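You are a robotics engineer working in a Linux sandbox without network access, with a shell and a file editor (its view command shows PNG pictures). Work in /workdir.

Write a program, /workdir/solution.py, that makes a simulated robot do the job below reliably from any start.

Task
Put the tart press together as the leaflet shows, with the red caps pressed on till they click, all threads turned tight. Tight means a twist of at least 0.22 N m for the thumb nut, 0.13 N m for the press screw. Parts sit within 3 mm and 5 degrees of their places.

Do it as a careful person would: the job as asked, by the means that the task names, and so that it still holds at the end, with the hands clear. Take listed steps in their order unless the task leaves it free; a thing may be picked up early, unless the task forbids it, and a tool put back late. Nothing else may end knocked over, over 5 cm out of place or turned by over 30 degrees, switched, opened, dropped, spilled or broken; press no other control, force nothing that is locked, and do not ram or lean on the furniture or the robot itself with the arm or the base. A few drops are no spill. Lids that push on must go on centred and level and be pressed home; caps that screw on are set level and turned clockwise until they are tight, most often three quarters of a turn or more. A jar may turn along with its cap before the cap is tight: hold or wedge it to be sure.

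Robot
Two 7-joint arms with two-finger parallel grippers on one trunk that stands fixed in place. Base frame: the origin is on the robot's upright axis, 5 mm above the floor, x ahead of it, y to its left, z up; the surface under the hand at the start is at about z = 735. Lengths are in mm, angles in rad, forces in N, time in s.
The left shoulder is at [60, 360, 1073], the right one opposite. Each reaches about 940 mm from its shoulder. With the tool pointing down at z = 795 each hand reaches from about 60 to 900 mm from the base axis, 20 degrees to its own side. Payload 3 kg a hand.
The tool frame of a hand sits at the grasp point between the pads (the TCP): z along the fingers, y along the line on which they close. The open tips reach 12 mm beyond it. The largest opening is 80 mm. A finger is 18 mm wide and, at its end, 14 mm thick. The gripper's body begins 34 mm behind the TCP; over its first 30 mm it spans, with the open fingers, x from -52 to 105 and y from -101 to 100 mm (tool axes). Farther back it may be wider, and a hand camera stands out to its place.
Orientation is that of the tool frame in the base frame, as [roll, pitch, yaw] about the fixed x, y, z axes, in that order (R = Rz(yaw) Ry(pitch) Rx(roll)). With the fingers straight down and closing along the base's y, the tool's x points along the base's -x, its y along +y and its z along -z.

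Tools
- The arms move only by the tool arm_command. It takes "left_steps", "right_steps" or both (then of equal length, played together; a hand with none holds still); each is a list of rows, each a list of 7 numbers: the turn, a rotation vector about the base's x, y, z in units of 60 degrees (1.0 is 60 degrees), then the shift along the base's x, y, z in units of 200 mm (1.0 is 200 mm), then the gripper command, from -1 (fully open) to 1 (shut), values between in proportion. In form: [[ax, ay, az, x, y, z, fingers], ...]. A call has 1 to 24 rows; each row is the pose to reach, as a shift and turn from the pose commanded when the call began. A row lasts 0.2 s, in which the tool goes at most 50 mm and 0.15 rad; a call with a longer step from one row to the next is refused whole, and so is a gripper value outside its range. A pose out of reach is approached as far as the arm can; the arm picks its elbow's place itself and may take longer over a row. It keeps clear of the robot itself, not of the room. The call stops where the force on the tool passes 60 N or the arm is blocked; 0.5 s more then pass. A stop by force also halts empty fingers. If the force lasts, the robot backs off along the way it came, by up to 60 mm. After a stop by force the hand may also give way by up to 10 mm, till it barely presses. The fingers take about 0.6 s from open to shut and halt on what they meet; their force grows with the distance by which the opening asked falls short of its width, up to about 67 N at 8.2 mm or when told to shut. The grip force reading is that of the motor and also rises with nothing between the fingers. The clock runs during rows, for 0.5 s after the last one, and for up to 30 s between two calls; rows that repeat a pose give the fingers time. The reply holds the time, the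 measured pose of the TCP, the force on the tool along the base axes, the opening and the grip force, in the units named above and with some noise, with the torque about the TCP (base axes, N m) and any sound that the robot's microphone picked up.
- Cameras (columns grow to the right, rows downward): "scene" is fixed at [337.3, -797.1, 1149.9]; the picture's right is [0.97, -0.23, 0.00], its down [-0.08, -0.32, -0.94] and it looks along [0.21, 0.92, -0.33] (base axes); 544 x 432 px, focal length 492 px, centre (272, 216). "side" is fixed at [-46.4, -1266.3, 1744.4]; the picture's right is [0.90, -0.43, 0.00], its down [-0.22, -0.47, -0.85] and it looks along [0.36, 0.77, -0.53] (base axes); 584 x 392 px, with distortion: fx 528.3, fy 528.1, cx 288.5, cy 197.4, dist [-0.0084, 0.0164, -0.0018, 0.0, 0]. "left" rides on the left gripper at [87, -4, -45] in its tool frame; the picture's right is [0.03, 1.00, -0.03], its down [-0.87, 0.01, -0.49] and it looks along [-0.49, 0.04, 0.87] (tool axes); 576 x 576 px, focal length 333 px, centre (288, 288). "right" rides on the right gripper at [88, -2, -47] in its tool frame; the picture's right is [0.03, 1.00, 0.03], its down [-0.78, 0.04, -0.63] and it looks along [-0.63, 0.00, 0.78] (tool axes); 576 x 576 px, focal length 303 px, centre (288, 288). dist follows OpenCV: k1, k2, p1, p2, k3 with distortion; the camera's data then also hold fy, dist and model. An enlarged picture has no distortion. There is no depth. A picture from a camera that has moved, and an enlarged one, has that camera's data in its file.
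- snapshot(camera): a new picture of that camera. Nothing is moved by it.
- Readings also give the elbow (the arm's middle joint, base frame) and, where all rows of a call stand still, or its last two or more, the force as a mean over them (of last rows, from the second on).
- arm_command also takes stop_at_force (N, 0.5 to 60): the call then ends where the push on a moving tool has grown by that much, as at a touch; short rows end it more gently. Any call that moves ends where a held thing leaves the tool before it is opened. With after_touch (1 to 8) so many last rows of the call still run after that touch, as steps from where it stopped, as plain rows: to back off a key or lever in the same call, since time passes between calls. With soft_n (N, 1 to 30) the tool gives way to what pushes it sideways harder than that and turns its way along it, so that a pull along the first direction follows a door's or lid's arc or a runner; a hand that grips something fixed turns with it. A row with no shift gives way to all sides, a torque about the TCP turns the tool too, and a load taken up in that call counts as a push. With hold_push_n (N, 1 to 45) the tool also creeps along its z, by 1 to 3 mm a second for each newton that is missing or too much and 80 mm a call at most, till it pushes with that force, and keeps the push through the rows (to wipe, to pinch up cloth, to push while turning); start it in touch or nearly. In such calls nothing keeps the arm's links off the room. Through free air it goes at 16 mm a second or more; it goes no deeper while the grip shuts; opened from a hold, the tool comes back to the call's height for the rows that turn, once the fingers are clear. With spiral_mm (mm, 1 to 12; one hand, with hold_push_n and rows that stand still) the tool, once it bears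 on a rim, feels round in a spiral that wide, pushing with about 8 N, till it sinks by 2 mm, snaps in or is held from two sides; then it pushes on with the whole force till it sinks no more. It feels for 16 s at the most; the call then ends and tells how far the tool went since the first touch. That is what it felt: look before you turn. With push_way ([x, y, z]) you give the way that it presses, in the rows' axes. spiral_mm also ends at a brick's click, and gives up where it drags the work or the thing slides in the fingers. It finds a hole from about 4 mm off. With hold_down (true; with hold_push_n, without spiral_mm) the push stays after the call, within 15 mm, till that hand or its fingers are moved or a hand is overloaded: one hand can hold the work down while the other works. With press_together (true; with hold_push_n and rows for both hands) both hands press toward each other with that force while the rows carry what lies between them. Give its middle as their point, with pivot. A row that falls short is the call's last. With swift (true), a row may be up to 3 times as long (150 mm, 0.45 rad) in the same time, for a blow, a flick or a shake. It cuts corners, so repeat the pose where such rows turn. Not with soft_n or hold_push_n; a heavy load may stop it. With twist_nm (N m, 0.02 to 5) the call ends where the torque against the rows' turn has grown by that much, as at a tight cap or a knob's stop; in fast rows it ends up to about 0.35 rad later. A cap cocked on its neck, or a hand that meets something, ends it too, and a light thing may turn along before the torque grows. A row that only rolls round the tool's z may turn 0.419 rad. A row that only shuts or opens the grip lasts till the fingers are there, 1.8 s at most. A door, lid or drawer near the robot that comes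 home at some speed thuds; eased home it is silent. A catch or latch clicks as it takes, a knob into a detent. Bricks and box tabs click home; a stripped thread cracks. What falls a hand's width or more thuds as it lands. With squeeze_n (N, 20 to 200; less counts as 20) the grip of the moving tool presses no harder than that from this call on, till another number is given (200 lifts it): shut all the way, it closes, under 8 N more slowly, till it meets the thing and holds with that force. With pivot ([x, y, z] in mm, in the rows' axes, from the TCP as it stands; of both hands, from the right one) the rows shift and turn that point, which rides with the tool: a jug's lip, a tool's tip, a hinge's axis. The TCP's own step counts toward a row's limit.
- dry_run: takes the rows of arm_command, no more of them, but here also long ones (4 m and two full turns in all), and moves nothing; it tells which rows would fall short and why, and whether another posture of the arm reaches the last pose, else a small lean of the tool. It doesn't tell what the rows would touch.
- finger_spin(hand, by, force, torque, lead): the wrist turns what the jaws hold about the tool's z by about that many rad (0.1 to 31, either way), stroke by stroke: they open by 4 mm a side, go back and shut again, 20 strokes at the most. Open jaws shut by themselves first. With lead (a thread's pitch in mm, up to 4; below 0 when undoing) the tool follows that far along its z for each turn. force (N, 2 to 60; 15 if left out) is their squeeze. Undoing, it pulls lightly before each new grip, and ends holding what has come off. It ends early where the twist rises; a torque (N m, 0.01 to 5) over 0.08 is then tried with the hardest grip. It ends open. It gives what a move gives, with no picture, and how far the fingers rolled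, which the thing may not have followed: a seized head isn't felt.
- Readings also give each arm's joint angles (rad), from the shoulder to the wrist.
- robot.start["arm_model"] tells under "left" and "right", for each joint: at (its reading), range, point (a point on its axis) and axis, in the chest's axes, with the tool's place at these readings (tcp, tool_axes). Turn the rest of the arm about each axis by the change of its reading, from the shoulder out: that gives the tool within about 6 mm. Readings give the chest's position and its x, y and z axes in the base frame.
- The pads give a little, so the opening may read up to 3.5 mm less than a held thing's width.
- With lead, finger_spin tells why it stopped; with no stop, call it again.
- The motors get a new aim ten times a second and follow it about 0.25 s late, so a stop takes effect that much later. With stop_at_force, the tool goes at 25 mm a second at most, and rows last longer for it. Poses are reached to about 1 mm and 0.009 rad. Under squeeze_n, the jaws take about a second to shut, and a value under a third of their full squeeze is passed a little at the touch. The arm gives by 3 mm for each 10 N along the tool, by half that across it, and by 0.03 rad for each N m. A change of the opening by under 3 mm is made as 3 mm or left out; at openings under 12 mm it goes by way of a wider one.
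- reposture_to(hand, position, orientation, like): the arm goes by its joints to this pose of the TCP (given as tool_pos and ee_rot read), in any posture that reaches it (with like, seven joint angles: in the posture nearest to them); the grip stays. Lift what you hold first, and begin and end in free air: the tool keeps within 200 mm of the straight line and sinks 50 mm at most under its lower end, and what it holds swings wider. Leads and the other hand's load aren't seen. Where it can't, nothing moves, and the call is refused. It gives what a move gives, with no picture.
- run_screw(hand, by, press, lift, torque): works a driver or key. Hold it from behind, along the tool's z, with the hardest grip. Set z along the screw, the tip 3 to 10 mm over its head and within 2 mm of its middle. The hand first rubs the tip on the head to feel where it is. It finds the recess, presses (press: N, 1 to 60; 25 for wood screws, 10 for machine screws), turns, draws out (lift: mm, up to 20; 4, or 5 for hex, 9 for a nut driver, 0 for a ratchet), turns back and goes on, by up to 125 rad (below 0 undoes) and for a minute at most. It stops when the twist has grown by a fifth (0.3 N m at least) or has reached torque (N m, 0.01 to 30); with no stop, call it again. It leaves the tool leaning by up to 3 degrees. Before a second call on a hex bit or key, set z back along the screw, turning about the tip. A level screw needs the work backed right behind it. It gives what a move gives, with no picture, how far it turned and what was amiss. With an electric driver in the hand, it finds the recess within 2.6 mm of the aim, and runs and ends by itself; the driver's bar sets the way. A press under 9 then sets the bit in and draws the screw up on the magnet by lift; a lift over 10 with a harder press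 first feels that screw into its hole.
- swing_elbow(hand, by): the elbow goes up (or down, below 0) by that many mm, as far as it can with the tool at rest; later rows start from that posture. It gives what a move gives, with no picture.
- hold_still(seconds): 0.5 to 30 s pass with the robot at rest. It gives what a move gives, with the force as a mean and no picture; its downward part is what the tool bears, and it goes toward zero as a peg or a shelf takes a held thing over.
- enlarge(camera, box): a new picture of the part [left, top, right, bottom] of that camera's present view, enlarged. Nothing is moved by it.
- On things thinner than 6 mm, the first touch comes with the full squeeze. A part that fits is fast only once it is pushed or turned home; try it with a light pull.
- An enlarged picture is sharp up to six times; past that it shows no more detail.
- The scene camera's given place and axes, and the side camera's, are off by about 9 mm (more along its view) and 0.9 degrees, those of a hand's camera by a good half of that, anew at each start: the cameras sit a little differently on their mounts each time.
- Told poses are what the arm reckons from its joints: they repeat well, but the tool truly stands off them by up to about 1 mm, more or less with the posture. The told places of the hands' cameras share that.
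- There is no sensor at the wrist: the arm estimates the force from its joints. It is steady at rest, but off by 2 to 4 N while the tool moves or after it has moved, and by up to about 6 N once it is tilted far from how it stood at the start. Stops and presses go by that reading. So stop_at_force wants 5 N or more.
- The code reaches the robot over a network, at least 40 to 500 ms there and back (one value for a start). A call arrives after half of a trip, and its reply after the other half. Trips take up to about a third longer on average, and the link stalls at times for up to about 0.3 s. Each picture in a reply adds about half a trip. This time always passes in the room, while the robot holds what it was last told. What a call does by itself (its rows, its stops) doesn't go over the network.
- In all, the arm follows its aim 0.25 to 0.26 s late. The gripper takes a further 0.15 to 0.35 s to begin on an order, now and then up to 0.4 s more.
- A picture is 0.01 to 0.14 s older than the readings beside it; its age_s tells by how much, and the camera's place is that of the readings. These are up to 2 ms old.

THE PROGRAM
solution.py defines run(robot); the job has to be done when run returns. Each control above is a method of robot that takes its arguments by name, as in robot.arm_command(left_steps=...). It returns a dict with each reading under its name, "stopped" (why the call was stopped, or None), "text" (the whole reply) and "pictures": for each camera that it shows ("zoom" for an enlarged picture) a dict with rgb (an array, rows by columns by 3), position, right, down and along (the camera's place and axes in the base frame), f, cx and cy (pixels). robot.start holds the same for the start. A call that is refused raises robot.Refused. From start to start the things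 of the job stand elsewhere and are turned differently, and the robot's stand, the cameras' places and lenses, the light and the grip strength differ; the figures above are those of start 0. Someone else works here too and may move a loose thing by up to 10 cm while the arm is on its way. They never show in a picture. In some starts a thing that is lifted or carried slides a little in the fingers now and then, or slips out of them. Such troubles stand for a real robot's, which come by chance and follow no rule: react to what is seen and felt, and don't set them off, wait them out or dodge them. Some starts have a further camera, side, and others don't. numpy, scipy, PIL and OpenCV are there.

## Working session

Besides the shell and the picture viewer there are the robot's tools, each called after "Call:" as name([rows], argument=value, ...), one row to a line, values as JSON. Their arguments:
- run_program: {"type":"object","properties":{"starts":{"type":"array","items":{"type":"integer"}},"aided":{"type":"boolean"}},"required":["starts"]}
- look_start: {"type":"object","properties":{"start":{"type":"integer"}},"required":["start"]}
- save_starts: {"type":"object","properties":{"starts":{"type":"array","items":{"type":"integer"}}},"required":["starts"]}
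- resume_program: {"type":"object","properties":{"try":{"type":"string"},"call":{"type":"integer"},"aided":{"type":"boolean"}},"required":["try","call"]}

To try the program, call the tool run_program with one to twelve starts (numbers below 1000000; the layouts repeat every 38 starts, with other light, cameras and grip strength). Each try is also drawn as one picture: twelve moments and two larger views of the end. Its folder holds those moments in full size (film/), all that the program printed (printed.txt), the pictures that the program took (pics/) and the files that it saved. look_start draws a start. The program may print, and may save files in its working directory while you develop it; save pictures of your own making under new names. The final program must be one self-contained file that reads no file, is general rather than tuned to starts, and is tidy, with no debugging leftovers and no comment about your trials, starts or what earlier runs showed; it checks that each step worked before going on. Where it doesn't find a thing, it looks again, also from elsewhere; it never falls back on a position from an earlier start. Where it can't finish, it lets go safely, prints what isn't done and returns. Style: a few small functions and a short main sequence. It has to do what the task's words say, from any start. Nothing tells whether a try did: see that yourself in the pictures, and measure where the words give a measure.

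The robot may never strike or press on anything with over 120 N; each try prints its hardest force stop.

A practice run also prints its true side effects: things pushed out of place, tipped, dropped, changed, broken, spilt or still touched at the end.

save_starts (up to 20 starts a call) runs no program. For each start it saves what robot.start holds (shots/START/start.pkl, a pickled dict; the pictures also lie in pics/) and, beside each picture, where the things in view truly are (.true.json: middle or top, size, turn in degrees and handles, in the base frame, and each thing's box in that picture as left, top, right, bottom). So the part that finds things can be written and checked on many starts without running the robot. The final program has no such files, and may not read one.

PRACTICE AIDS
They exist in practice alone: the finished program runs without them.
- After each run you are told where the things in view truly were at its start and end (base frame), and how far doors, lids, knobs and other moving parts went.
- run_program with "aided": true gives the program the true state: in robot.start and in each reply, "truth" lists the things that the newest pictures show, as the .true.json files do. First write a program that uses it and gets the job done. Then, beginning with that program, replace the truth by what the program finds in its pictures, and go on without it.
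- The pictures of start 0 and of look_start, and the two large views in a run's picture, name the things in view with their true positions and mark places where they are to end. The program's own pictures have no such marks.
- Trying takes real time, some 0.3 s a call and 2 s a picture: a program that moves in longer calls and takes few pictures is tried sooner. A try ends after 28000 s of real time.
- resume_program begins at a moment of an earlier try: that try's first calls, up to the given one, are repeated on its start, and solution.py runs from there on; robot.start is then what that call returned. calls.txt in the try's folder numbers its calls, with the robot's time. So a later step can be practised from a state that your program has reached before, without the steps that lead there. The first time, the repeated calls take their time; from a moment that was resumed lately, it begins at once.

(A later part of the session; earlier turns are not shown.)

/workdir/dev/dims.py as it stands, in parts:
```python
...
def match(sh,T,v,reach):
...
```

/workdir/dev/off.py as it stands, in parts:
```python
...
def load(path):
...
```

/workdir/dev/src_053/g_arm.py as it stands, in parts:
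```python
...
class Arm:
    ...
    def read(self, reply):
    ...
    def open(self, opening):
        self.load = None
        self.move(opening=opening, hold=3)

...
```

View /workdir/runs/053_start36/film.png

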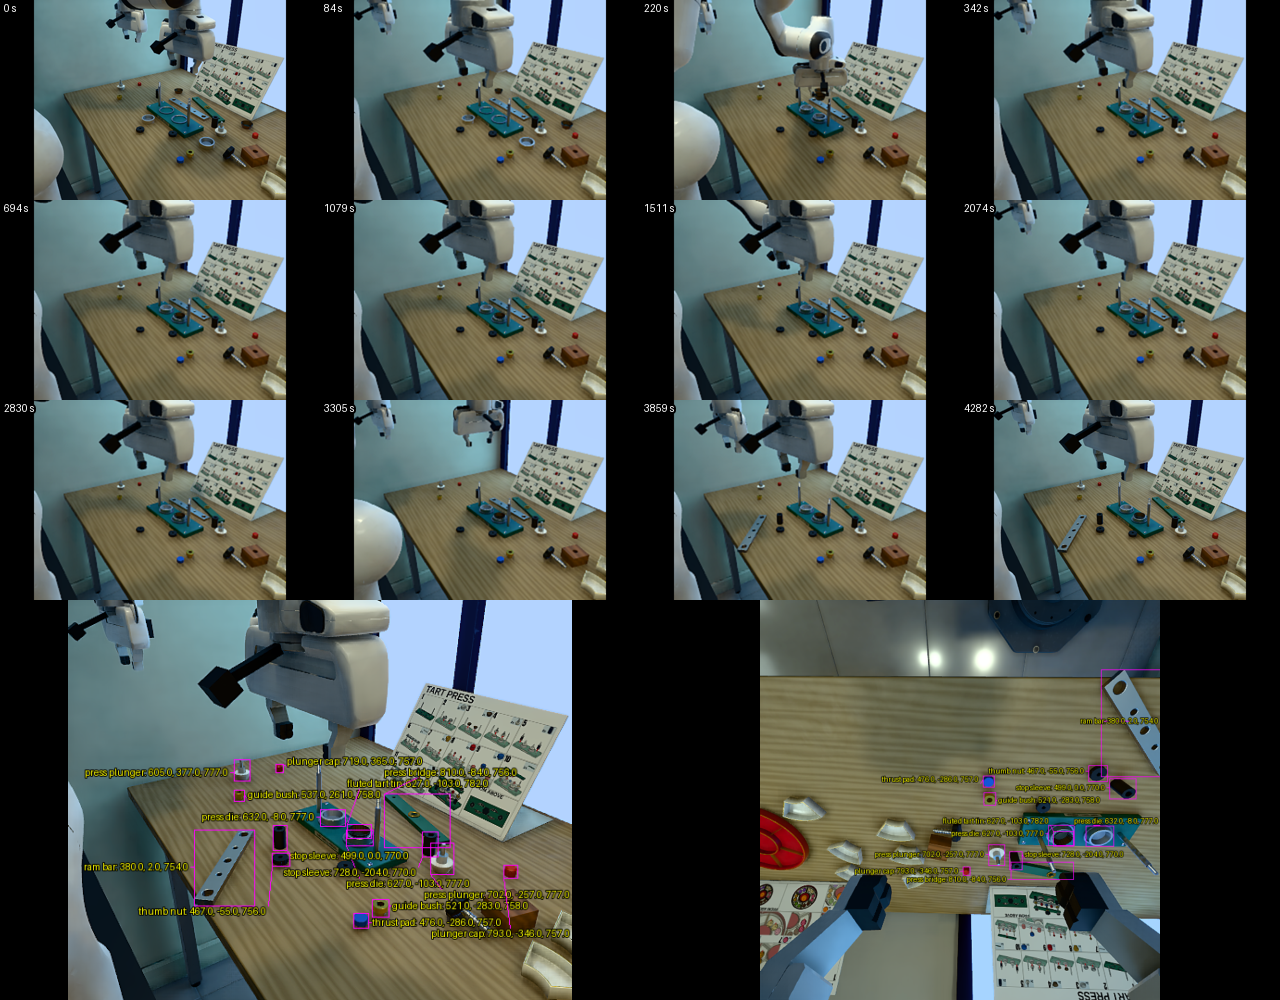

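```bash
cd /workdir && sed -n 135,200p runs/053_start36/calls.txt | awk '{printf "%s %s %s; ", $1,$2,$4; for(i=5;i<=NF;i++) printf "%s ", $i}'; echo; ls runs/053_start36/pics | grep png | sed -n 28,60p | tr '\n' ' '; cat dev/src/g_arm.py dev/src/b_parts.py | grep -v '# dev$'
```

```text
135 248.9 reposture_to; 136 250.6 arm_command; 137 250.8 snapshot; 138 252.1 arm_command; 139 254.0 arm_command; 140 254.2 snapshot; 141 257.1 arm_command; 142 258.4 arm_command; 143 259.8 arm_command; 144 262.0 reposture_to; 145 263.7 arm_command; 146 264.7 arm_command; 147 267.9 reposture_to; 148 268.8 arm_command; 149 269.7 arm_command; 150 270.6 reposture_to; 151 271.5 arm_command; 152 274.4 reposture_to; 153 276.9 arm_command; 154 277.1 snapshot; 155 279.5 reposture_to; 156 280.8 arm_command; 157 281.0 snapshot; 158 282.7 reposture_to; 159 284.0 arm_command; 160 284.2 snapshot; 161 287.1 reposture_to; 162 288.4 arm_command; 163 288.6 snapshot; 164 291.8 reposture_to; 165 293.1 arm_command; 166 293.3 snapshot; 167 295.2 reposture_to; 168 296.5 arm_command; 169 296.7 snapshot; 170 299.1 reposture_to; 171 300.4 arm_command; 172 300.6 snapshot; 173 303.6 reposture_to; 174 305.1 arm_command; 175 305.3 snapshot; 176 307.7 reposture_to; 177 309.0 arm_command; 178 309.2 snapshot; 179 311.5 reposture_to; 180 313.6 arm_command; 181 313.8 snapshot; 182 316.7 reposture_to; 183 318.0 arm_command; 184 318.2 snapshot; 185 321.4 reposture_to; 186 322.7 arm_command; 187 322.9 snapshot; 188 324.8 reposture_to; 189 326.1 arm_command; 190 326.3 snapshot; 191 328.7 reposture_to; 192 330.0 arm_command; 193 330.2 snapshot; 194 339.5 arm_command; 195 340.6 reposture_to; 196 341.5 arm_command; 197 342.5 arm_command; 198 345.7 reposture_to; 199 347.2 arm_command; 200 347.4 snapshot; 
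1000_right.png 1003_right.png 1006_right.png 1009_right.png 1012_right.png 1020_right.png 1024_right.png 1028_right.png 1032_right.png 1036_right.png 1041_right.png 1045_right.png 1049_right.png 1053_right.png 105_right.png 1063_left.png 1066_left.png 1069_left.png 1072_left.png 1075_left.png 1078_left.png 1081_left.png 1084_right.png 1087_right.png 1090_right.png 1093_right.png 1096_right.png 1099_right.png 1102_right.png 1109_right.png 110_right.png 1113_right.png 1117_right.png # ---------------------------------------------------------------- the arms

DOWN = pitched(np.pi)       # the tool pointing down, its camera toward -x


def downward(at, yaw=0.0):
    return frame(at, (0, 0, yaw)) @ DOWN


class Linkage:
    """An arm's kinematics, for many postures at once."""

    def __init__(self, start, side):
        model = start["arm_model"][side]
        self.chest = frame(start["chest position"], turn_of(np.transpose(start["chest axes"])))
        self.tool = frame(model["tcp"], turn_of(np.transpose(model["tool_axes"])))
        self.at, self.range, self.point, self.axis = (np.array(model[key]) for key in ("at", "range", "point", "axis"))
        self.sign = 1 if side == "left" else -1

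    def forward(self, joints):
        """The tool's poses, and a point and the axis of each joint."""
        poses, points, axes = np.tile(self.chest, (len(joints), 1, 1)), [], []
        for point, axis, angles in zip(self.point, self.axis, (joints - self.at).T):
            step = np.tile(np.eye(4), (len(joints), 1, 1))
            step[:, :3, :3] = Rotation.from_rotvec(angles[:, None] * axis).as_matrix()
            step[:, :3, 3] = point - step[:, :3, :3] @ point
            poses = poses @ step
            points.append(poses[:, :3] @ (*point, 1))
            axes.append(poses[:, :3, :3] @ axis)
        return poses @ self.tool, np.stack(points, 1), np.stack(axes, 1)

    def solve(self, poses):
        """Joints for the poses, with the elbow up and a little inward, and their strain: under 1 is workable."""
        poses, rule = np.array(poses), np.array([0, 0.3, 1, 0, 0, 0, 0])
        joints = np.tile([0, 0.3, 0, 2, 0, 0.9, -0.8], (len(poses), 1))
        for _ in range(25):
            now, points, axes = self.forward(joints)
            miss = np.c_[(poses - now)[:, :3, 3] / 300,
                         Rotation.from_matrix((poses @ inv(now))[:, :3, :3]).as_rotvec(), -joints @ rule]
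            slopes = np.dstack([np.cross(axes, now[:, None, :3, 3] - points) / 300, axes, np.tile(rule, (len(poses), 1))])
            step = np.linalg.solve(slopes @ slopes.transpose(0, 2, 1) + 1e-3 * np.eye(7), slopes @ miss[..., None])[..., 0]
            joints += np.c_[step[:, :6].clip(-0.3, 0.3), step[:, 6]]
        middle = self.range.mean(1)
        joints = (joints - middle + np.pi) % (2 * np.pi) - np.pi + middle
        spare = np.minimum(joints - self.range[:, 0], self.range[:, 1] - joints)
        spare[:, 3] = np.minimum(joints[:, 3] - 0.5, 0.1 + 5 * spare[:, 3])
        spare[:, 5] = np.minimum(2 * joints[:, 5] - 0.2, spare[:, 5])       # the wrist locks up when straight
        return joints, np.maximum((0.7 - spare.min(1)) / 0.6, norm(miss, axis=1) / 0.003)

    def balls(self, joints):
        """Middles of balls of 62 mm radius that make up wrist, forearm and elbow."""
        _, points, axes = self.forward(joints)
        wrist, elbow = points[:, 5], points[:, 3]
        return np.stack([wrist + share * (elbow - wrist) + self.sign * side * axes[:, 5]
                         for share in (0, 0.2, 0.4) for side in (-70, 30)]
                        + [elbow + side * axes[:, 3] for side in (-55, 55)], 1)


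class Arm:
    def __init__(self, robot, side):
        self.robot, self.side, self.links = robot, side, Linkage(robot.start, side)
        self.sign = self.links.sign
        self.rest, self.shoulder = downward((350, 330 * self.sign, 1100)), (60, 360 * self.sign)
        self.mount = np.eye(4)      # how the camera stands off its told place
        self.fingers, self.clicked = -1.0, False
        self.load = None            # the part that it holds, in the hand's frame
        self.read(robot.start)
        self.aim = self.pose

    def read(self, reply):
        def reading(name):
            return np.array(reply[f"{self.side}_{name}"])

        self.pose = frame(reading("tool_pos"), Rotation.from_euler("xyz", reading("ee_rot")).as_rotvec())
        self.force, self.torque = reading("contact_force"), reading("wrist_torque")
        self.opening = float(reading("gripper_width"))
        self.roll = reading("joint angles")[-1] * self.links.axis[-1] @ self.links.tool[:3, 2]
        self.clicked |= any(sound in str(reply.get("heard")) for sound in ("snap", "click"))

    def call(self, control, **arguments):
        try:
            return getattr(self.robot, control)(**arguments)
        except self.robot.Refused as refusal:
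            raise Refusal(f"the robot refused a move: {refusal}") from None

    def arrive(self, reply, aim):
        """Take in a move's reply. Where the move fell short, the robot goes on from the pose it reached."""
        self.read(reply)
        miss = inv(aim) @ self.pose
        strayed = norm(miss[:3, 3]) > 3 + 0.6 * norm(self.force) or norm(turn_of(miss)) > 0.05
        self.aim = self.pose if strayed or reply["stopped"] else aim
        if self.load and (self.opening < 4 or "left the tool" in str(reply["stopped"])):
            name, self.load = self.load.name, None
            raise Slip(f"the {name} slipped out of the fingers")

    def look(self):
        return View(self.robot.snapshot(camera=self.side)["pictures"][self.side], self)

    def move(self, *goals, opening=None, step=45, turn_step=0.13, hold=0, **options):
        """Go straight through these poses and stay for so many rows. Returns the last reply."""
        if opening is not None:
            self.fingers = float(np.clip(1 - opening / 40, -1, 1))
        poses = [self.aim]
        for start, goal in zip([self.aim, *goals], goals):
            shift, turn = (goal - start)[:3, 3], turn_of(inv(start) @ goal)
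            shares = np.linspace(0, 1, int(max(norm(shift) / step, norm(turn) / turn_step)) + 2)[1:]
            poses += [frame(shift * share) @ start @ frame(turn=turn * share) for share in shares]
        poses = poses[1:] + poses[-1:] * hold
        for first in range(0, len(poses), 22):
            leg = poses[first:first + 22]
            rows = [[*(turn_of(pose @ inv(self.aim)) * 3 / np.pi).tolist(),
                     *((pose - self.aim)[:3, 3] / 200).tolist(), self.fingers] for pose in leg]
            reply = self.call("arm_command", **{f"{self.side}_steps": rows}, **options)
            self.arrive(reply, leg[-1])
            if self.aim is not leg[-1]:
                break
        return reply

    def go(self, goal, **options):
        """A straight move through free air; back again if the hand is held up."""
        start = self.aim
        for _ in range(3):
            if self.move(goal, **options)["stopped"]:
                break
            if norm((self.pose - goal)[:3, 3]) < 4:
                return
            if norm(self.force) > 12:
                self.move(start)
                break
            self.aim = self.pose
        raise Trouble(f"the {self.side} hand did not get where it was sent")

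    def swing(self, goal):
        """A move by the joints through free air, which ends in the arm's usual posture."""
        angles = Rotation.from_matrix(goal[:3, :3]).as_euler("xyz")
        self.arrive(self.call("reposture_to", hand=self.side, position=goal[:3, 3].tolist(), orientation=angles.tolist(),
                              like=self.links.solve([goal])[0][0].tolist()), goal)
        if norm((self.pose - goal)[:3, 3]) > 8:
            raise Trouble(f"the {self.side} arm did not get where it was sent")

    def feel(self, goal, force=6, step=3):
        """Go slowly toward the goal till the hand meets something. Returns whether it did."""
        start = self.aim
        touched = bool(self.move(goal, step=step, stop_at_force=force)["stopped"])
        if touched:
            way = unit((goal - start)[:3, 3])
            self.aim = frame(way * (way @ (self.pose - goal)[:3, 3])) @ goal
        return touched

    def land(self, goal, force=6, step=3):
        """Feel toward the goal, and once more after a touch, since the force reading can mislead."""
        return self.feel(goal, force, step) and self.feel(goal, force, step)

    def grip(self, squeeze):
        self.move(opening=0, hold=7, squeeze_n=squeeze)

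    def open(self, opening):
        self.load = None
        self.move(opening=opening, hold=3)

    def spin(self, angle, lead, torque):
        """Turn what is between the fingers clockwise. Returns how far they rolled, and whether they were stopped."""
        reply = self.call("finger_spin", hand=self.side, by=angle, lead=min(lead, 4), torque=torque, force=25)
        self.read(reply)
        self.aim = self.pose
        return reply["fingers rolled"], bool(reply["stopped"])

    def twist(self, torque, width):
        """Grip what is between the fingers and try it slowly clockwise. Returns whether it withstands the torque."""
        self.grip(3000 * torque / width)
        before = self.torque[2]
        stopped = self.move(self.aim @ yawed(0.32), turn_step=0.015, twist_nm=torque)["stopped"]
        return self.opening > width - 6 and (bool(stopped) or self.torque[2] - max(before, 0) > torque)


# ---------------------------------------------------------------- the parts, at scale 1

POST_X, RING_X, POST_TOP, PLATE = 105, 48, 122, 20
SLAB = ((-125, -17, 0), (125, 17, 12))
SHAPES = {
    "base": Shape(pair(RING_X, [(34, 0), (34, 7)])
                  + pair(POST_X, [(5.9, 0), (5.9, 101.6), (4, 101.6), (4, 120.3), (3, POST_TOP)]),
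                  pair(RING_X, [(28.8, 0), (28.8, 3.8), (30, 7)]), [((-144.3, -49.5, -PLATE), (144.3, 49.5, 0))]),
    "die": Shape([(0, [(27.9, 0), (27.9, 19)])], [(0, [(17.3, 6.2), (22.7, 19)])]),
    "tin": Shape([(0, [(17.1, 0), (23.8, 18)])], [(0, [(16.7, 2.8), (23, 18)])]),
    "plunger": Shape([(0, [(15.3, 0), (22.5, 20), (11, 20), (11, 36), (4.95, 36), (4.95, 56.7), (3, 59.2)])]),
    "sleeve": Shape([(0, [(12.95, 0), (12.95, 44.6)])], [(0, [(6.5, 0), (6.5, 44.6)])]),
    "ram bar": Bar([], pair(POST_X, [(9.8, 0), (9.8, 11), (10.8, 12)])
                   + pair(RING_X, [(5.5, 0), (5.5, 11), (6.5, 12)])
                   + [(0, [(7.4, 0), (7.4, 11), (8.4, 12)])], [SLAB]),
    "bush": Shape([(0, [(8.9, 0), (8.9, 11.2), (13.4, 11.2), (13.4, 20.8)])], [(0, [(6.5, 0), (6.5, 20.8)])]),
    "cap": Shape([(0, [(10.95, 0), (10.95, 15), (8, 18)])], [(0, [(5.7, 0), (5, 11)])]),
    "pad": Shape([(0, [(7, 0), (7, 8), (11.95, 8), (11.95, 17), (11, 18)])]),
    "bridge": Bar([(0, [(13.9, 12), (13.9, 15.5)])],
                  pair(POST_X, [(4.5, 0), (4.5, 11), (5.5, 12)]) + [(0, [(7, 0), (7, 14.5), (8.3, 15.5)])], [SLAB]),
    "nut": Shape([(0, [(8.2, 0), (8.2, 5.5), (15.3, 5.5), (15.3, 16)])], [(0, [(4.4, 0), (4.4, 16)])]),
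    "screw": Screw([(0, [(3.3, 0), (6.1, 2), (6.1, 56), (24.5, 61.2), (24.5, 73.7), (11.7, 76)])]),
}


@dataclass
class Kind:
    colour: str
    rim: float          # height of its clearest level edge
    seats: tuple        # x of its seats on the base
    level: float        # height of its seats over the plate
    entry: float        # height over the plate at which it can first touch
    play: float         # how far off it may be, and still find its way in
    tips: float         # height of the fingertips on the part
    width: float        # its width there
    proud: float = 0    # how far it stands over its seat till it is pressed or turned home
    lead: float = 0     # of its thread
    tight: float = 0    # N m
    squeeze: float = 40
    lean: float = 0     # of the hand on it


RINGS, POSTS = (-RING_X, RING_X), (-POST_X, POST_X)
KINDS = {               # in the leaflet's order
    "die": Kind("grey", 19, RINGS, 0, 7, 2, 9, 56),
    "tin": Kind("dark", 18, RINGS, 6.2, 12, 2, 13.5, 48, squeeze=20),
    "plunger": Kind("grey", 20, RINGS, 10, 15, 2, 23, 22),
    "sleeve": Kind("black", 44.6, POSTS, 0, POST_TOP, 0.7, 32, 26),
    "ram bar": Kind("grey", 12, (0,), 45, POST_TOP, 2, 2, 34, squeeze=200, lean=0.35),
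    "bush": Kind("brass", 20.8, POSTS, 46, POST_TOP, 0.7, 11, 27, proud=7),
    "cap": Kind("red", 15, RINGS, 57.5, 68, 1.2, 4, 22, proud=2, squeeze=200),
    "pad": Kind("blue", 17, (0,), 49, 57, 1, 9.5, 24, proud=1),
    "bridge": Kind("green", 12, (0,), 101, POST_TOP, 1, 2, 34, squeeze=200),
    "nut": Kind("dark", 16, POSTS, 113, POST_TOP, 0.8, 4, 31, proud=8, lead=1.25, tight=0.22),
    "screw": Kind("black", 73.7, (0,), 68.5, 119, 2, 59, 48, proud=46, lead=10, tight=0.13, squeeze=30, lean=-0.55),
}


@dataclass(eq=False)
class Thing:
    name: str
    shape: Shape
    pose: np.ndarray
    score: float = 0.0

    @property
    def at(self):
        return self.pose[:3, 3]

    @property
    def cloud(self):
        return apply(self.pose, self.shape.cloud)

    @property
    def middle(self):
        return self.cloud.mean(0)

    def put(self, pose):
        return Thing(self.name, self.shape, pose)


def clouds(things):
    return np.vstack([np.zeros(3), *(thing.cloud for thing in things)])
```

```bash
cd /workdir && ls runs/053_start36/pics | grep png | sort -n | sed -n 26,75p | tr '\n' ' '; python3 - <<'E'
from PIL import Image, ImageDraw
import glob,os
fs=sorted(glob.glob('/workdir/runs/053_start36/pics/*.png'),key=lambda f:int(os.path.basename(f).split('_')[0]))
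fs=[f for f in fs if 135<=int(os.path.basename(f).split('_')[0])<=205]
sel=fs[:9]+fs[-3:]
m=Image.new('RGB',(4*480,3*480))
for i,f in enumerate(sel[:12]):
    im=Image.open(f).convert('RGB').resize((480,480)); ImageDraw.Draw(im).text((5,5),os.path.basename(f),fill='yellow'); m.paste(im,((i%4)*480,(i//4)*480))
m.save('/tmp/a.png')
E
```

```text
088_right.png 095_right.png 105_right.png 110_right.png 113_right.png 120_right.png 130_right.png 135_right.png 138_right.png 145_right.png 155_right.png 163_left.png 166_left.png 182_left.png 185_left.png 188_left.png 191_left.png 195_left.png 198_left.png 201_left.png 204_right.png 208_right.png 211_right.png 214_right.png 217_right.png 221_right.png 224_right.png 232_right.png 236_right.png 240_right.png 248_left.png 252_left.png 257_left.png 261_left.png 266_left.png 271_left.png 275_left.png 280_left.png 284_left.png 294_left.png 297_left.png 300_left.png 303_left.png 307_left.png 310_left.png 313_left.png 316_right.png 319_right.png 322_right.png 325_right.png 
```

View /tmp/a.png

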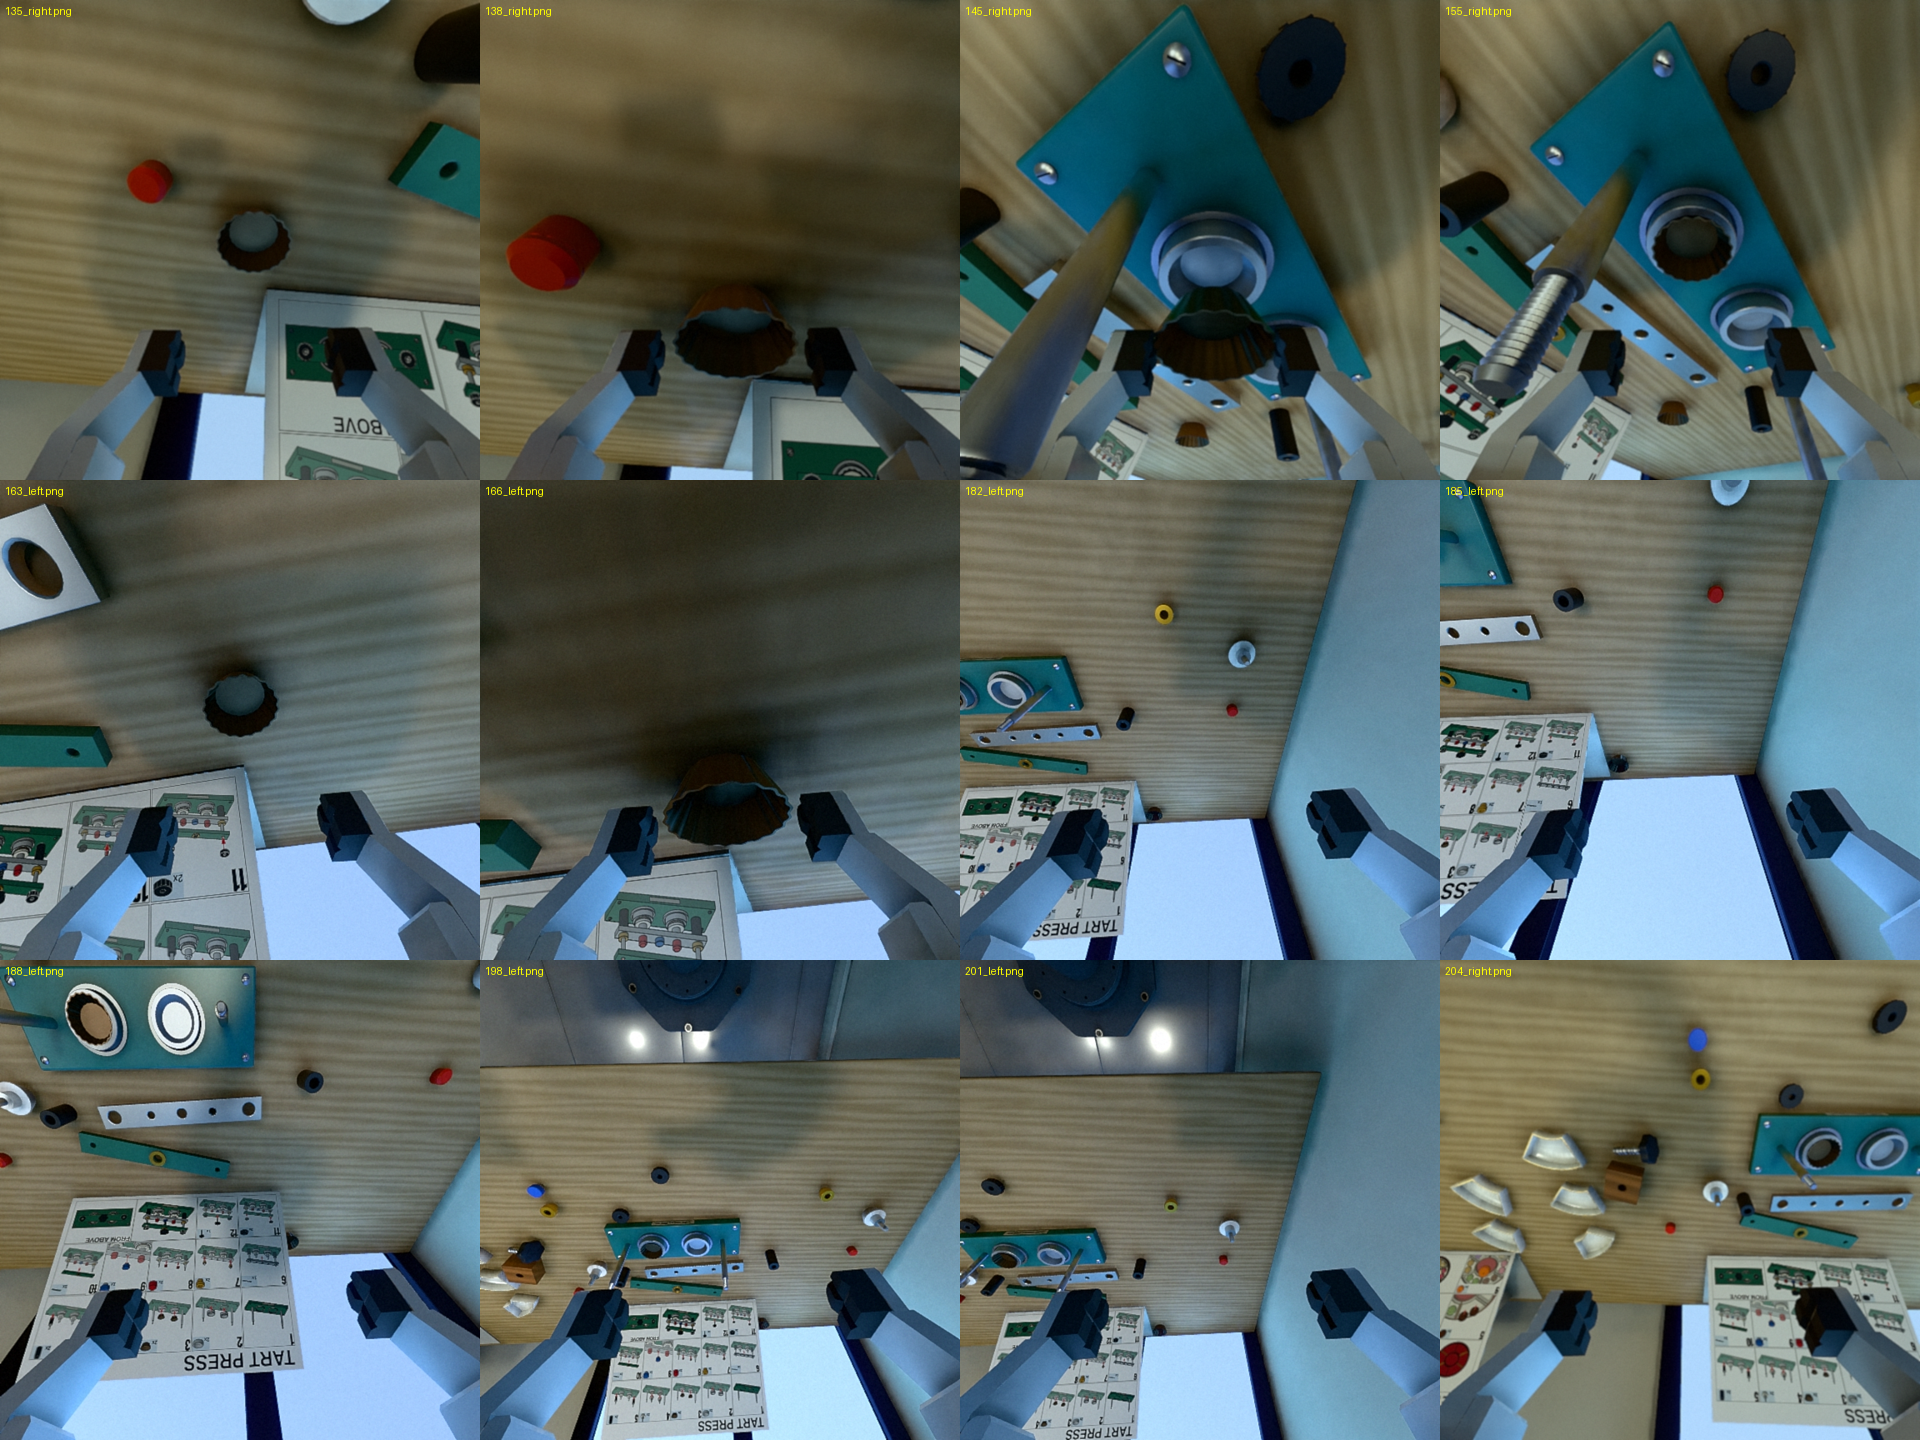

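```bash
cd /workdir && grep -c "" runs/049_start58/notes.txt; cat dev/sum.sh dev/r.sh; for d in runs/03[5-9]_* runs/04*_* runs/05*_*; do grep -H "slipped\|not between\|not in its place" $d/printed.txt 2>/dev/null | sed 's/runs.//; s/.printed.txt//' | cut -c1-90; done | grep -v "053_start36\|035_start8" | head -70; cat dev/src/z_dev.py
```

```text
426
#!/bin/bash
# compact summary of the last run batch (or the given number)
cd /workdir; n=${1:-$(ls runs | tail -1 | cut -d_ -f1)}
for d in runs/${n}_start*; do echo "--- $d $(tail -1 $d/notes.txt)"; grep -E "TROUBLE|SLID|Error|File |  move |posture|heard.*(thud|crack)|passed its limit|^[0-9]+ (move|drag|push)" $d/notes.txt | cut -c1-${2:-110} | head -${3:-14}; grep "  down" $d/notes.txt | grep -v "\[0.00 0.00\]" | cut -c1-100 | head -4; done
#!/bin/bash
awk -v a=$2 -v b=$3 '$1+0>=a && $1+0<=b' /workdir/runs/$1/notes.txt | grep -v "travel\|== keep" | cut -c1-${4:-130}
035_start23:Looking again: the plunger slipped out of the fingers.
035_start23:Looking again: the bush slipped out of the fingers.
035_start23:Looking again: the bridge slipped out of the fingers.
035_start23:Looking again: the bush slipped out of the fingers.
035_start7:Looking again: the tin slipped out of the fingers.
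035_start7:Looking again: the pad slipped out of the fingers.
035_start7:Looking again: the pad is not between the fingers.
035_start7:Looking again: the nut slipped out of the fingers.
036_start10:Looking again: the sleeve slipped out of the fingers.
036_start10:Looking again: the bush is not between the fingers.
036_start10:Looking again: the bridge slipped out of the fingers.
036_start11:Looking again: the die is not between the fingers.
036_start12:Looking again: the die is not between the fingers.
036_start23:Looking again: the bush slipped out of the fingers.
036_start8:Looking again: the bush slipped out of the fingers.
036_start8:Looking again: the bridge slipped out of the fingers.
039_start13:Looking again: the bush slipped out of the fingers.
039_start14:Looking again: the bridge slipped out of the fingers.
039_start14:Looking again: the bridge slipped out of the fingers.
039_start14:Looking again: the bridge is not between the fingers.
040_start17:Looking again: the plunger slipped out of the fingers.
040_start17:Looking again: the plunger slipped out of the fingers.
040_start19:Looking again: the plunger slipped out of the fingers.
040_start19:Looking again: the pad slipped out of the fingers.
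040_start19:Looking again: the screw slipped out of the fingers.
040_start21:Looking again: the die is not between the fingers.
041_start22:Looking again: the die is not between the fingers.
041_start22:Looking again: the cap slipped out of the fingers.
041_start25:Looking again: the sleeve is not between the fingers.
041_start27:Looking again: the cap is not between the fingers.
041_start27:Looking again: the cap slipped out of the fingers.
043_start3:Looking again: the cap slipped out of the fingers.
043_start3:Looking again: the pad slipped out of the fingers.
044_start10:Looking again: the die slipped out of the fingers.
044_start10:Looking again: the bush is not between the fingers.
044_start10:Looking again: the bush slipped out of the fingers.
044_start14:Looking again: the sleeve slipped out of the fingers.
044_start14:Looking again: the screw slipped out of the fingers.
044_start14:Looking again: the screw slipped out of the fingers.
044_start14:Looking again: the screw slipped out of the fingers.
044_start14:Looking again: the screw slipped out of the fingers.
044_start14:Looking again: the screw slipped out of the fingers.
044_start14:Looking again: the screw slipped out of the fingers.
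044_start14:Looking again: the screw slipped out of the fingers.
044_start14:Looking again: the screw slipped out of the fingers.
044_start14:Stopped: the screw slipped out of the fingers. Not done: screw.
044_start2:Looking again: the die is not between the fingers.
046_start51:Looking again: the bush is not between the fingers.
046_start65:Looking again: the plunger slipped out of the fingers.
047_start46:Looking again: the tin is not between the fingers.
048_start50:Looking again: the sleeve is not between the fingers.
048_start55:Looking again: the nut slipped out of the fingers.
048_start56:Looking again: the die is not between the fingers.
048_start56:Looking again: the nut slipped out of the fingers.
048_start57:Looking again: the tin is not between the fingers.
048_start61:Looking again: the screw is not between the fingers.
049_start62:Looking again: the sleeve is not between the fingers.
049_start63:Looking again: the tin is not between the fingers.
049_start63:Looking again: the bush slipped out of the fingers.
049_start63:Looking again: the nut slipped out of the fingers.
053_start34:Looking again: the tin is not between the fingers.
053_start35:Looking again: the pad is not in its place.


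# ---- dev hooks
import pickle, os, time, traceback, io
np.set_printoptions(precision=2, suppress=True, linewidth=220)
DEV = dict(calls=0, time=0, shown=0, t0=time.time(), log=[])
def _fmt(x):
    if isinstance(x, (float, np.floating)): return f'{x:.2f}'
    if isinstance(x, (list, tuple)): return '(' + ' '.join(map(_fmt, x)) + ')'
    if isinstance(x, np.ndarray) and x.ndim == 1: return '[' + ' '.join(map(_fmt, x)) + ']'
    return str(x)
def note(*a):
    with open('notes.txt', 'a') as f: f.write(f"{DEV['calls']} " + ' '.join(map(_fmt, a)) + '\n')
def heard(reply):
    return {k: v for k, v in reply.items() if k not in DEV['keys'] and 'mean force' not in k and 'stops so far' not in k and 'as much as was asked' not in str(v)}
def show(view, *things):
    im = np.clip(np.exp(view.image) - 20, 0, 255).astype('u1')
    for t in things:
        for u in view.outline(t.shape, t.pose)[1]: cv2.circle(im, tuple((u * 16).round().astype(int)), 10, (255, 0, 255), -1, cv2.LINE_AA, 4)
    DEV['shown'] += 1
    cv2.imwrite(f"o{DEV['calls']:03d}_{DEV['shown']:03d}.jpg", im[..., ::-1])
class _P(pickle.Pickler):
    def persistent_id(self, o):
        if isinstance(o, _Spy): return 'robot'
        if isinstance(o, np.ndarray) and o.shape == (576, 576, 3): return 'image'
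        if isinstance(o, type) and globals().get(o.__name__) is o and o.__module__ == Arm.__module__: return o.__name__
class _U(pickle.Unpickler):
    def persistent_load(self, n): return DEV.get(n) if n in ('robot', 'image') else globals()[n]
def keep(state, name=''):
    note('== keep', name, 'sim', DEV['time'], 'real', time.time() - DEV['t0'])
    with open(f"s{DEV['calls']:03d}.pkl", 'wb') as f: _P(f).dump(state)
def restore(path): return _U(open(path, 'rb')).load()
class _Spy:
    def __init__(s, robot): s.r = robot; s.start = robot.start; s.Refused = robot.Refused
    def __getattr__(s, n):
        def call(**k):
            DEV['calls'] += 1
            r = getattr(s.r, n)(**k)
            DEV['time'] = r.get('time_s', DEV['time']); DEV['truth'] = r.get('truth', DEV.get('truth'))
            if 'time_s' in r:
                DEV['last'] = r
                if heard(r): note('   *', n, heard(r))
            return r
        return call
_look = Arm.look
def _logged_look(self):
    pic = self.robot.snapshot(camera=self.side)['pictures'][self.side]
    DEV['log'].append(dict(pic, rgb=cv2.imencode('.png', pic['rgb'])[1], tag=DEV['calls'], p=self.pose[:3, 3], R=self.pose[:3, :3], w=self.opening, side=self.side, mount=self.mount, truth=DEV.get('truth')))
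    return View(pic, self)
Arm.look = _logged_look
_run, _Scene = run, Scene
def run(robot):
    DEV['robot'] = spy = _Spy(robot)
    DEV['keys'] = set(robot.start) | {'stopped', 'text', 'pictures', 'truth'} | {f"{s} joints allow a turn about the tool's z of" for s in ('left', 'right')}
    DEV['keys'] = {k for k in DEV['keys'] if 'sound' not in k and 'heard' not in k}
    if robot.start.get('time_s', 1) > 0:
        path = open('/workdir/dev/resume.txt').read().strip(); old = restore(path); DEV['calls'] = int(path.split('/s')[-1][:-4])
        def init(self, arms):
            for new, o in zip(arms, old.arms): o.__dict__ = {**new.__dict__, **o.__dict__}
            self.__dict__.update(old.__dict__); arms[:] = old.arms
            DEV['log'] = L = pickle.load(open(os.path.dirname(path) + '/log.pkl', 'rb'))[:17]
            self.first_images = [View(dict(l, rgb=cv2.imdecode(l['rgb'], 1)), arms[0]).image for l in L[:7] + L[10:17]]
        Scene.__init__ = init
    try:
        if os.path.exists('/workdir/dev/exp.py'): exec(open('/workdir/dev/exp.py').read(), globals())
        _run(spy)
    except Exception:
        note('\n'.join(l for l in traceback.format_exc().splitlines()[4:] if '^^' not in l and '~~' not in l)); print(traceback.format_exc()[-100:])
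    note('== end sim', DEV['time'], 'real', time.time() - DEV['t0'])
    pickle.dump(DEV['log'], open('log.pkl', 'wb'))
```

```bash
cd /workdir && grep -n "# dev$" dev/src/*.py | grep -i "travel\|inspect\|TROUBLE\|job" | cut -c1-200; grep -B6 -A16 "TROUBLE.*tin is not between" runs/049_start63/notes.txt | cut -c1-140 | head -40; python3 - <<'E'
import pickle
L=pickle.load(open('/workdir/runs/049_start63/log.pkl','rb'))
print(L[30]['truth'] if L[30]['truth'] is None else str(L[30]['truth'])[:500])
E
```

```text
dev/src/j_plan.py:315:    note('  travel', height)  # dev
dev/src/k_work.py:68:    note('inspected', guess.name, guess.score, seen.middle - (0, 0, scene.table), np.degrees(np.arccos(seen.pose[2, 2].clip(-1, 1))), seen.score, 'UPSET' * scene.is_upset(seen))  
dev/src/k_work.py:118:    note('  gripped', arm.opening - job.width, arm.force)  # dev
dev/src/k_work.py:204:    note('  slid', (arm.pose - job.leave)[:3, 3], arm.force)  # dev
dev/src/k_work.py:250:        note('  down', job.part.name, nudge[:2], (arm.pose - home)[:3, 3] - (0, 0, fall), arm.force)  # dev
dev/src/k_work.py:301:        note('  pressed', job.part.name, force, (arm.pose - home)[:3, 3], arm.force)  # dev
dev/src/k_work.py:379:        note('  TROUBLE', trouble)  # dev
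dev/src/k_work.py:394:                note(job.action, job.part.name, job.arm.side, job.cost, job.part.at, job.take[:3, 0], job.leave[:3, 3], job.leave[:3, 0])  # dev
109   seated die [0.12 0.37 0.82] [1.58 -4.23] 0.86
109 == keep tin sim 193.60 real 183.87
109 mount tin right 2.75 [401.62 -37.04 743.10] [-1.00 -0.00 -0.00] [611.83 13.05 793.74] [-0.40 -0.92 -0.00]
109   travel 230
113   loose tin [0.01 -0.10 0.01] 0.69
116   held tin [-0.05 -0.04 -0.11] [0.04 -10.39 0.00] 0.02 0.12 
116   TROUBLE the tin is not between the fingers
117   travel 230
121   travel 230
125   travel 230
129 inspected tin 1.09 [409.99 -53.67 4.42] 100.15 0.08 
129   travel 230
132   travel 230
177   travel 230
180   travel 230
184   travel 230
186   posture [0.67 0.14 0.07 2.15 -0.02 0.84 -2.40] ([[ 0.77  0.14 -0.04  2.16  0.01  0.84 -2.42]] [0.00])
188   travel 230
192 inspected tin 2.27 [475.33 -10.88 13.30] 0.00 0.68 
192 loose 16 ((blo 717 -277 0.43) (tin 475 -10 0.68) (scr 648 -189 1.89) (plu 463 447 0.86) (plu 648 248 1.15) (tin 476 236 1.18) (bus 429 4
192 == keep tin sim 313.00 real 280.31
192 mount tin left 2.42 [475.33 -10.88 743.37] [-1.00 0.00 0.00] [600.97 106.65 793.74] [-0.60 0.80 0.00]
192   travel 230
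[{'name': 'press die', 'centre': [612.0, 13.0, 773.0], 'size': [55.0, 55.0, 19.0], 'yaw': -139.0, 'tilt': 0, 'foot_top_z': [763.0, 782.0]}, {'name': 'fluted tart tin', 'centre': [477.0, 236.0, 752.0], 'size': [48.0, 47.0, 18.0], 'yaw': -124.0, 'tilt': 0, 'foot_top_z': [744.0, 761.0]}, {'name': 'press plunger', 'centre': [464.0, 447.0, 773.0], 'size': [43.0, 43.0, 58.0], 'yaw': 86.0, 'tilt': 0, 'foot_top_z': [744.0, 802.0]}, {'name': 'stop sleeve', 'centre': [677.0, -358.0, 766.0], 'size': [26.0,
```

```bash
cd /workdir && python3 - <<'E'
import glob,re,numpy as np
def vecs(l): return [np.array(list(map(float,v.split()))) for v in re.findall(r'\[([-\d. ]+)\]',l)]
for f in sorted(glob.glob('runs/0[34]*/notes.txt')):
    if f<'runs/035' or '044_start14' in f: continue
    L=open(f).read().splitlines(); calls={int(l.split()[0]):l.split() for l in open(f.replace('notes','calls')) if l.split()[0].isdigit()}
    for i,l in enumerate(L):
        if 'TROUBLE' in l and 'slipped' in l:
            name=re.search(r'the (.*) slipped',l).group(1)
            j=max(k for k in range(i) if re.match(r'\d+ (mount|move|turn)',L[k]))
            g=max(k for k in range(i) if 'gripped' in L[k])
            v=vecs(L[j]); n=int(l.split()[0]); ng=int(L[g].split()[0])
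            h=[x.split()[-1] for x in L[g:i] if 'travel' in x]
            nxt=[x for x in L[i:] if re.match(r'\d+ (mount|move|turn|drag|push) '+name,x)]
            ins=[x for x in L[i:] if 'inspected '+name in x and float(x.replace('UPSET','').split()[-1])>0.3][:1]
            p=vecs(ins[0])[0] if ins else np.zeros(3)
            try: dt=float(calls[n][1])-float(calls[ng][1]); kind=calls[n][3]
            except Exception: dt,kind=0,'?'
            print(f[5:16],name,'call+',n-ng,kind[:5],f'{dt:.1f}s','h',h,'from',v[0][:2].round(),'to',v[2][:2].round(),'found',p.round(),'tilt',ins[0].replace('UPSET','').split()[-2] if ins else '', 'd',round(np.linalg.norm(p[:2]-v[0][:2])))
E
```

```text
035_start23 plunger call+ 1 arm_c 1.6s h [] from [699. 211.] to [561. -63.] found [700. 180.  23.] tilt 70.20 d 31
035_start23 bush call+ 1 arm_c 1.5s h [] from [643. 402.] to [561.  83.] found [772.  63.   7.] tilt 6.43 d 363
035_start23 bridge call+ 3 repos 5.6s h ['80.00'] from [700.  50.] to [621. 200.] found [618. 199.   7.] tilt 0.00 d 171
035_start23 bush call+ 3 repos 6.4s h ['350.00'] from [647. 439.] to [380.  -0.] found [633. 353.   7.] tilt 180.00 d 87
035_start7/ tin call+ 2 arm_c 2.8s h ['170.00'] from [ 677. -269.] to [602.  38.] found [ 719. -258.   13.] tilt 0.00 d 43
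035_start7/ pad call+ 3 repos 4.0s h ['140.00'] from [459. -19.] to [602.  -7.] found [521.  24.   6.] tilt 180.00 d 75
035_start7/ nut call+ 3 repos 3.2s h ['140.00'] from [460.   0.] to [601.  92.] found [461.  -0.   9.] tilt 0.00 d 1
036_start10 sleeve call+ 3 repos 4.4s h ['80.00'] from [ 730. -253.] to [583. 142.] found [743. 402.  13.] tilt 90.00 d 656
036_start10 bridge call+ 2 arm_c 3.2s h ['140.00'] from [752.  59.] to [589.  39.] found [775.  59.  11.] tilt 0.00 d 23
036_start23 bush call+ 3 repos 4.3s h ['170.00'] from [ 531. -240.] to [ 561. -118.] found [ 601. -392.    8.] tilt 180.00 d 167
036_start8/ bush call+ 3 repos 4.9s h ['80.00'] from [ 402. -440.] to [381.  -0.] found [ 507. -250.    8.] tilt 180.00 d 218
036_start8/ bridge call+ 2 arm_c 3.3s h ['170.00'] from [688. 140.] to [575. -48.] found [690. 138.   7.] tilt 0.00 d 3
039_start13 bush call+ 2 arm_c 2.6s h ['80.00'] from [653. 265.] to [ 559. -121.] found [672. 222.   7.] tilt 180.00 d 47
039_start14 bridge call+ 2 arm_c 2.7s h ['140.00'] from [736.  11.] to [597.  16.] found [723.   8.   7.] tilt 0.00 d 13
039_start14 bridge call+ 2 arm_c 2.7s h ['140.00'] from [736.  10.] to [596.  16.] found [745.  14.   7.] tilt 0.00 d 9
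040_start17 plunger call+ 3 repos 3.7s h ['170.00'] from [875. 364.] to [421.  -0.] found [875. 365.  23.] tilt 0.00 d 1
040_start17 plunger call+ 1 arm_c 1.6s h [] from [420.  -0.] to [594. 122.] found [422.  -0.  23.] tilt 0.00 d 1
040_start19 plunger call+ 2 arm_c 2.6s h ['200.00'] from [ 666. -175.] to [592.   8.] found [ 658. -195.   24.] tilt 0.00 d 22
040_start19 pad call+ 1 arm_c 1.2s h [] from [ 749. -354.] to [591.  51.] found [ 773. -352.   11.] tilt 90.00 d 24
040_start19 screw call+ 2 arm_c 2.7s h ['200.00'] from [668.  23.] to [417.  -1.] found [812.  11.  20.] tilt 72.73 d 144
041_start22 cap call+ 3 repos 3.0s h ['140.00'] from [460.  -0.] to [612. -49.] found [409. -34.   6.] tilt 180.00 d 61
041_start27 cap call+ 3 repos 5.6s h ['170.00'] from [433. -91.] to [605.  38.] found [547.  24.  10.] tilt 90.00 d 162
043_start3/ cap call+ 4 arm_c 5.7s h ['140.00'] from [ 461. -354.] to [461.   0.] found [407.  21.  11.] tilt 90.00 d 379
043_start3/ pad call+ 4 arm_c 5.9s h ['140.00'] from [422. 227.] to [461.  -0.] found [362. 106.   6.] tilt 180.00 d 135
044_start10 die call+ 2 arm_c 2.5s h ['200'] from [701. 333.] to [587.  86.] found [702. 331.  14.] tilt 0.00 d 2
044_start10 bush call+ 1 arm_c 1.4s h [] from [652.  43.] to [423.   3.] found [652.  43.  14.] tilt 0.00 d 0
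046_start65 plunger call+ 3 repos 3.2s h ['200'] from [608. -93.] to [597. 128.] found [594. -85.  25.] tilt 0.00 d 16
048_start55 nut call+ 3 repos 3.9s h ['140'] from [668. 378.] to [584. -21.] found [674. 265.   9.] tilt 0.00 d 114
048_start56 nut call+ 3 repos 4.0s h ['140'] from [440.  82.] to [586.  63.] found [590. 258.   9.] tilt 0.00 d 231
049_start63 bush call+ 2 arm_c 2.3s h ['140'] from [ 454. -270.] to [421.  -0.] found [ 418. -437.    8.] tilt 180.00 d 171
049_start63 nut call+ 3 repos 4.0s h ['140'] from [ 821. -236.] to [594. 162.] found [670.  97.  10.] tilt 0.00 d 366
```

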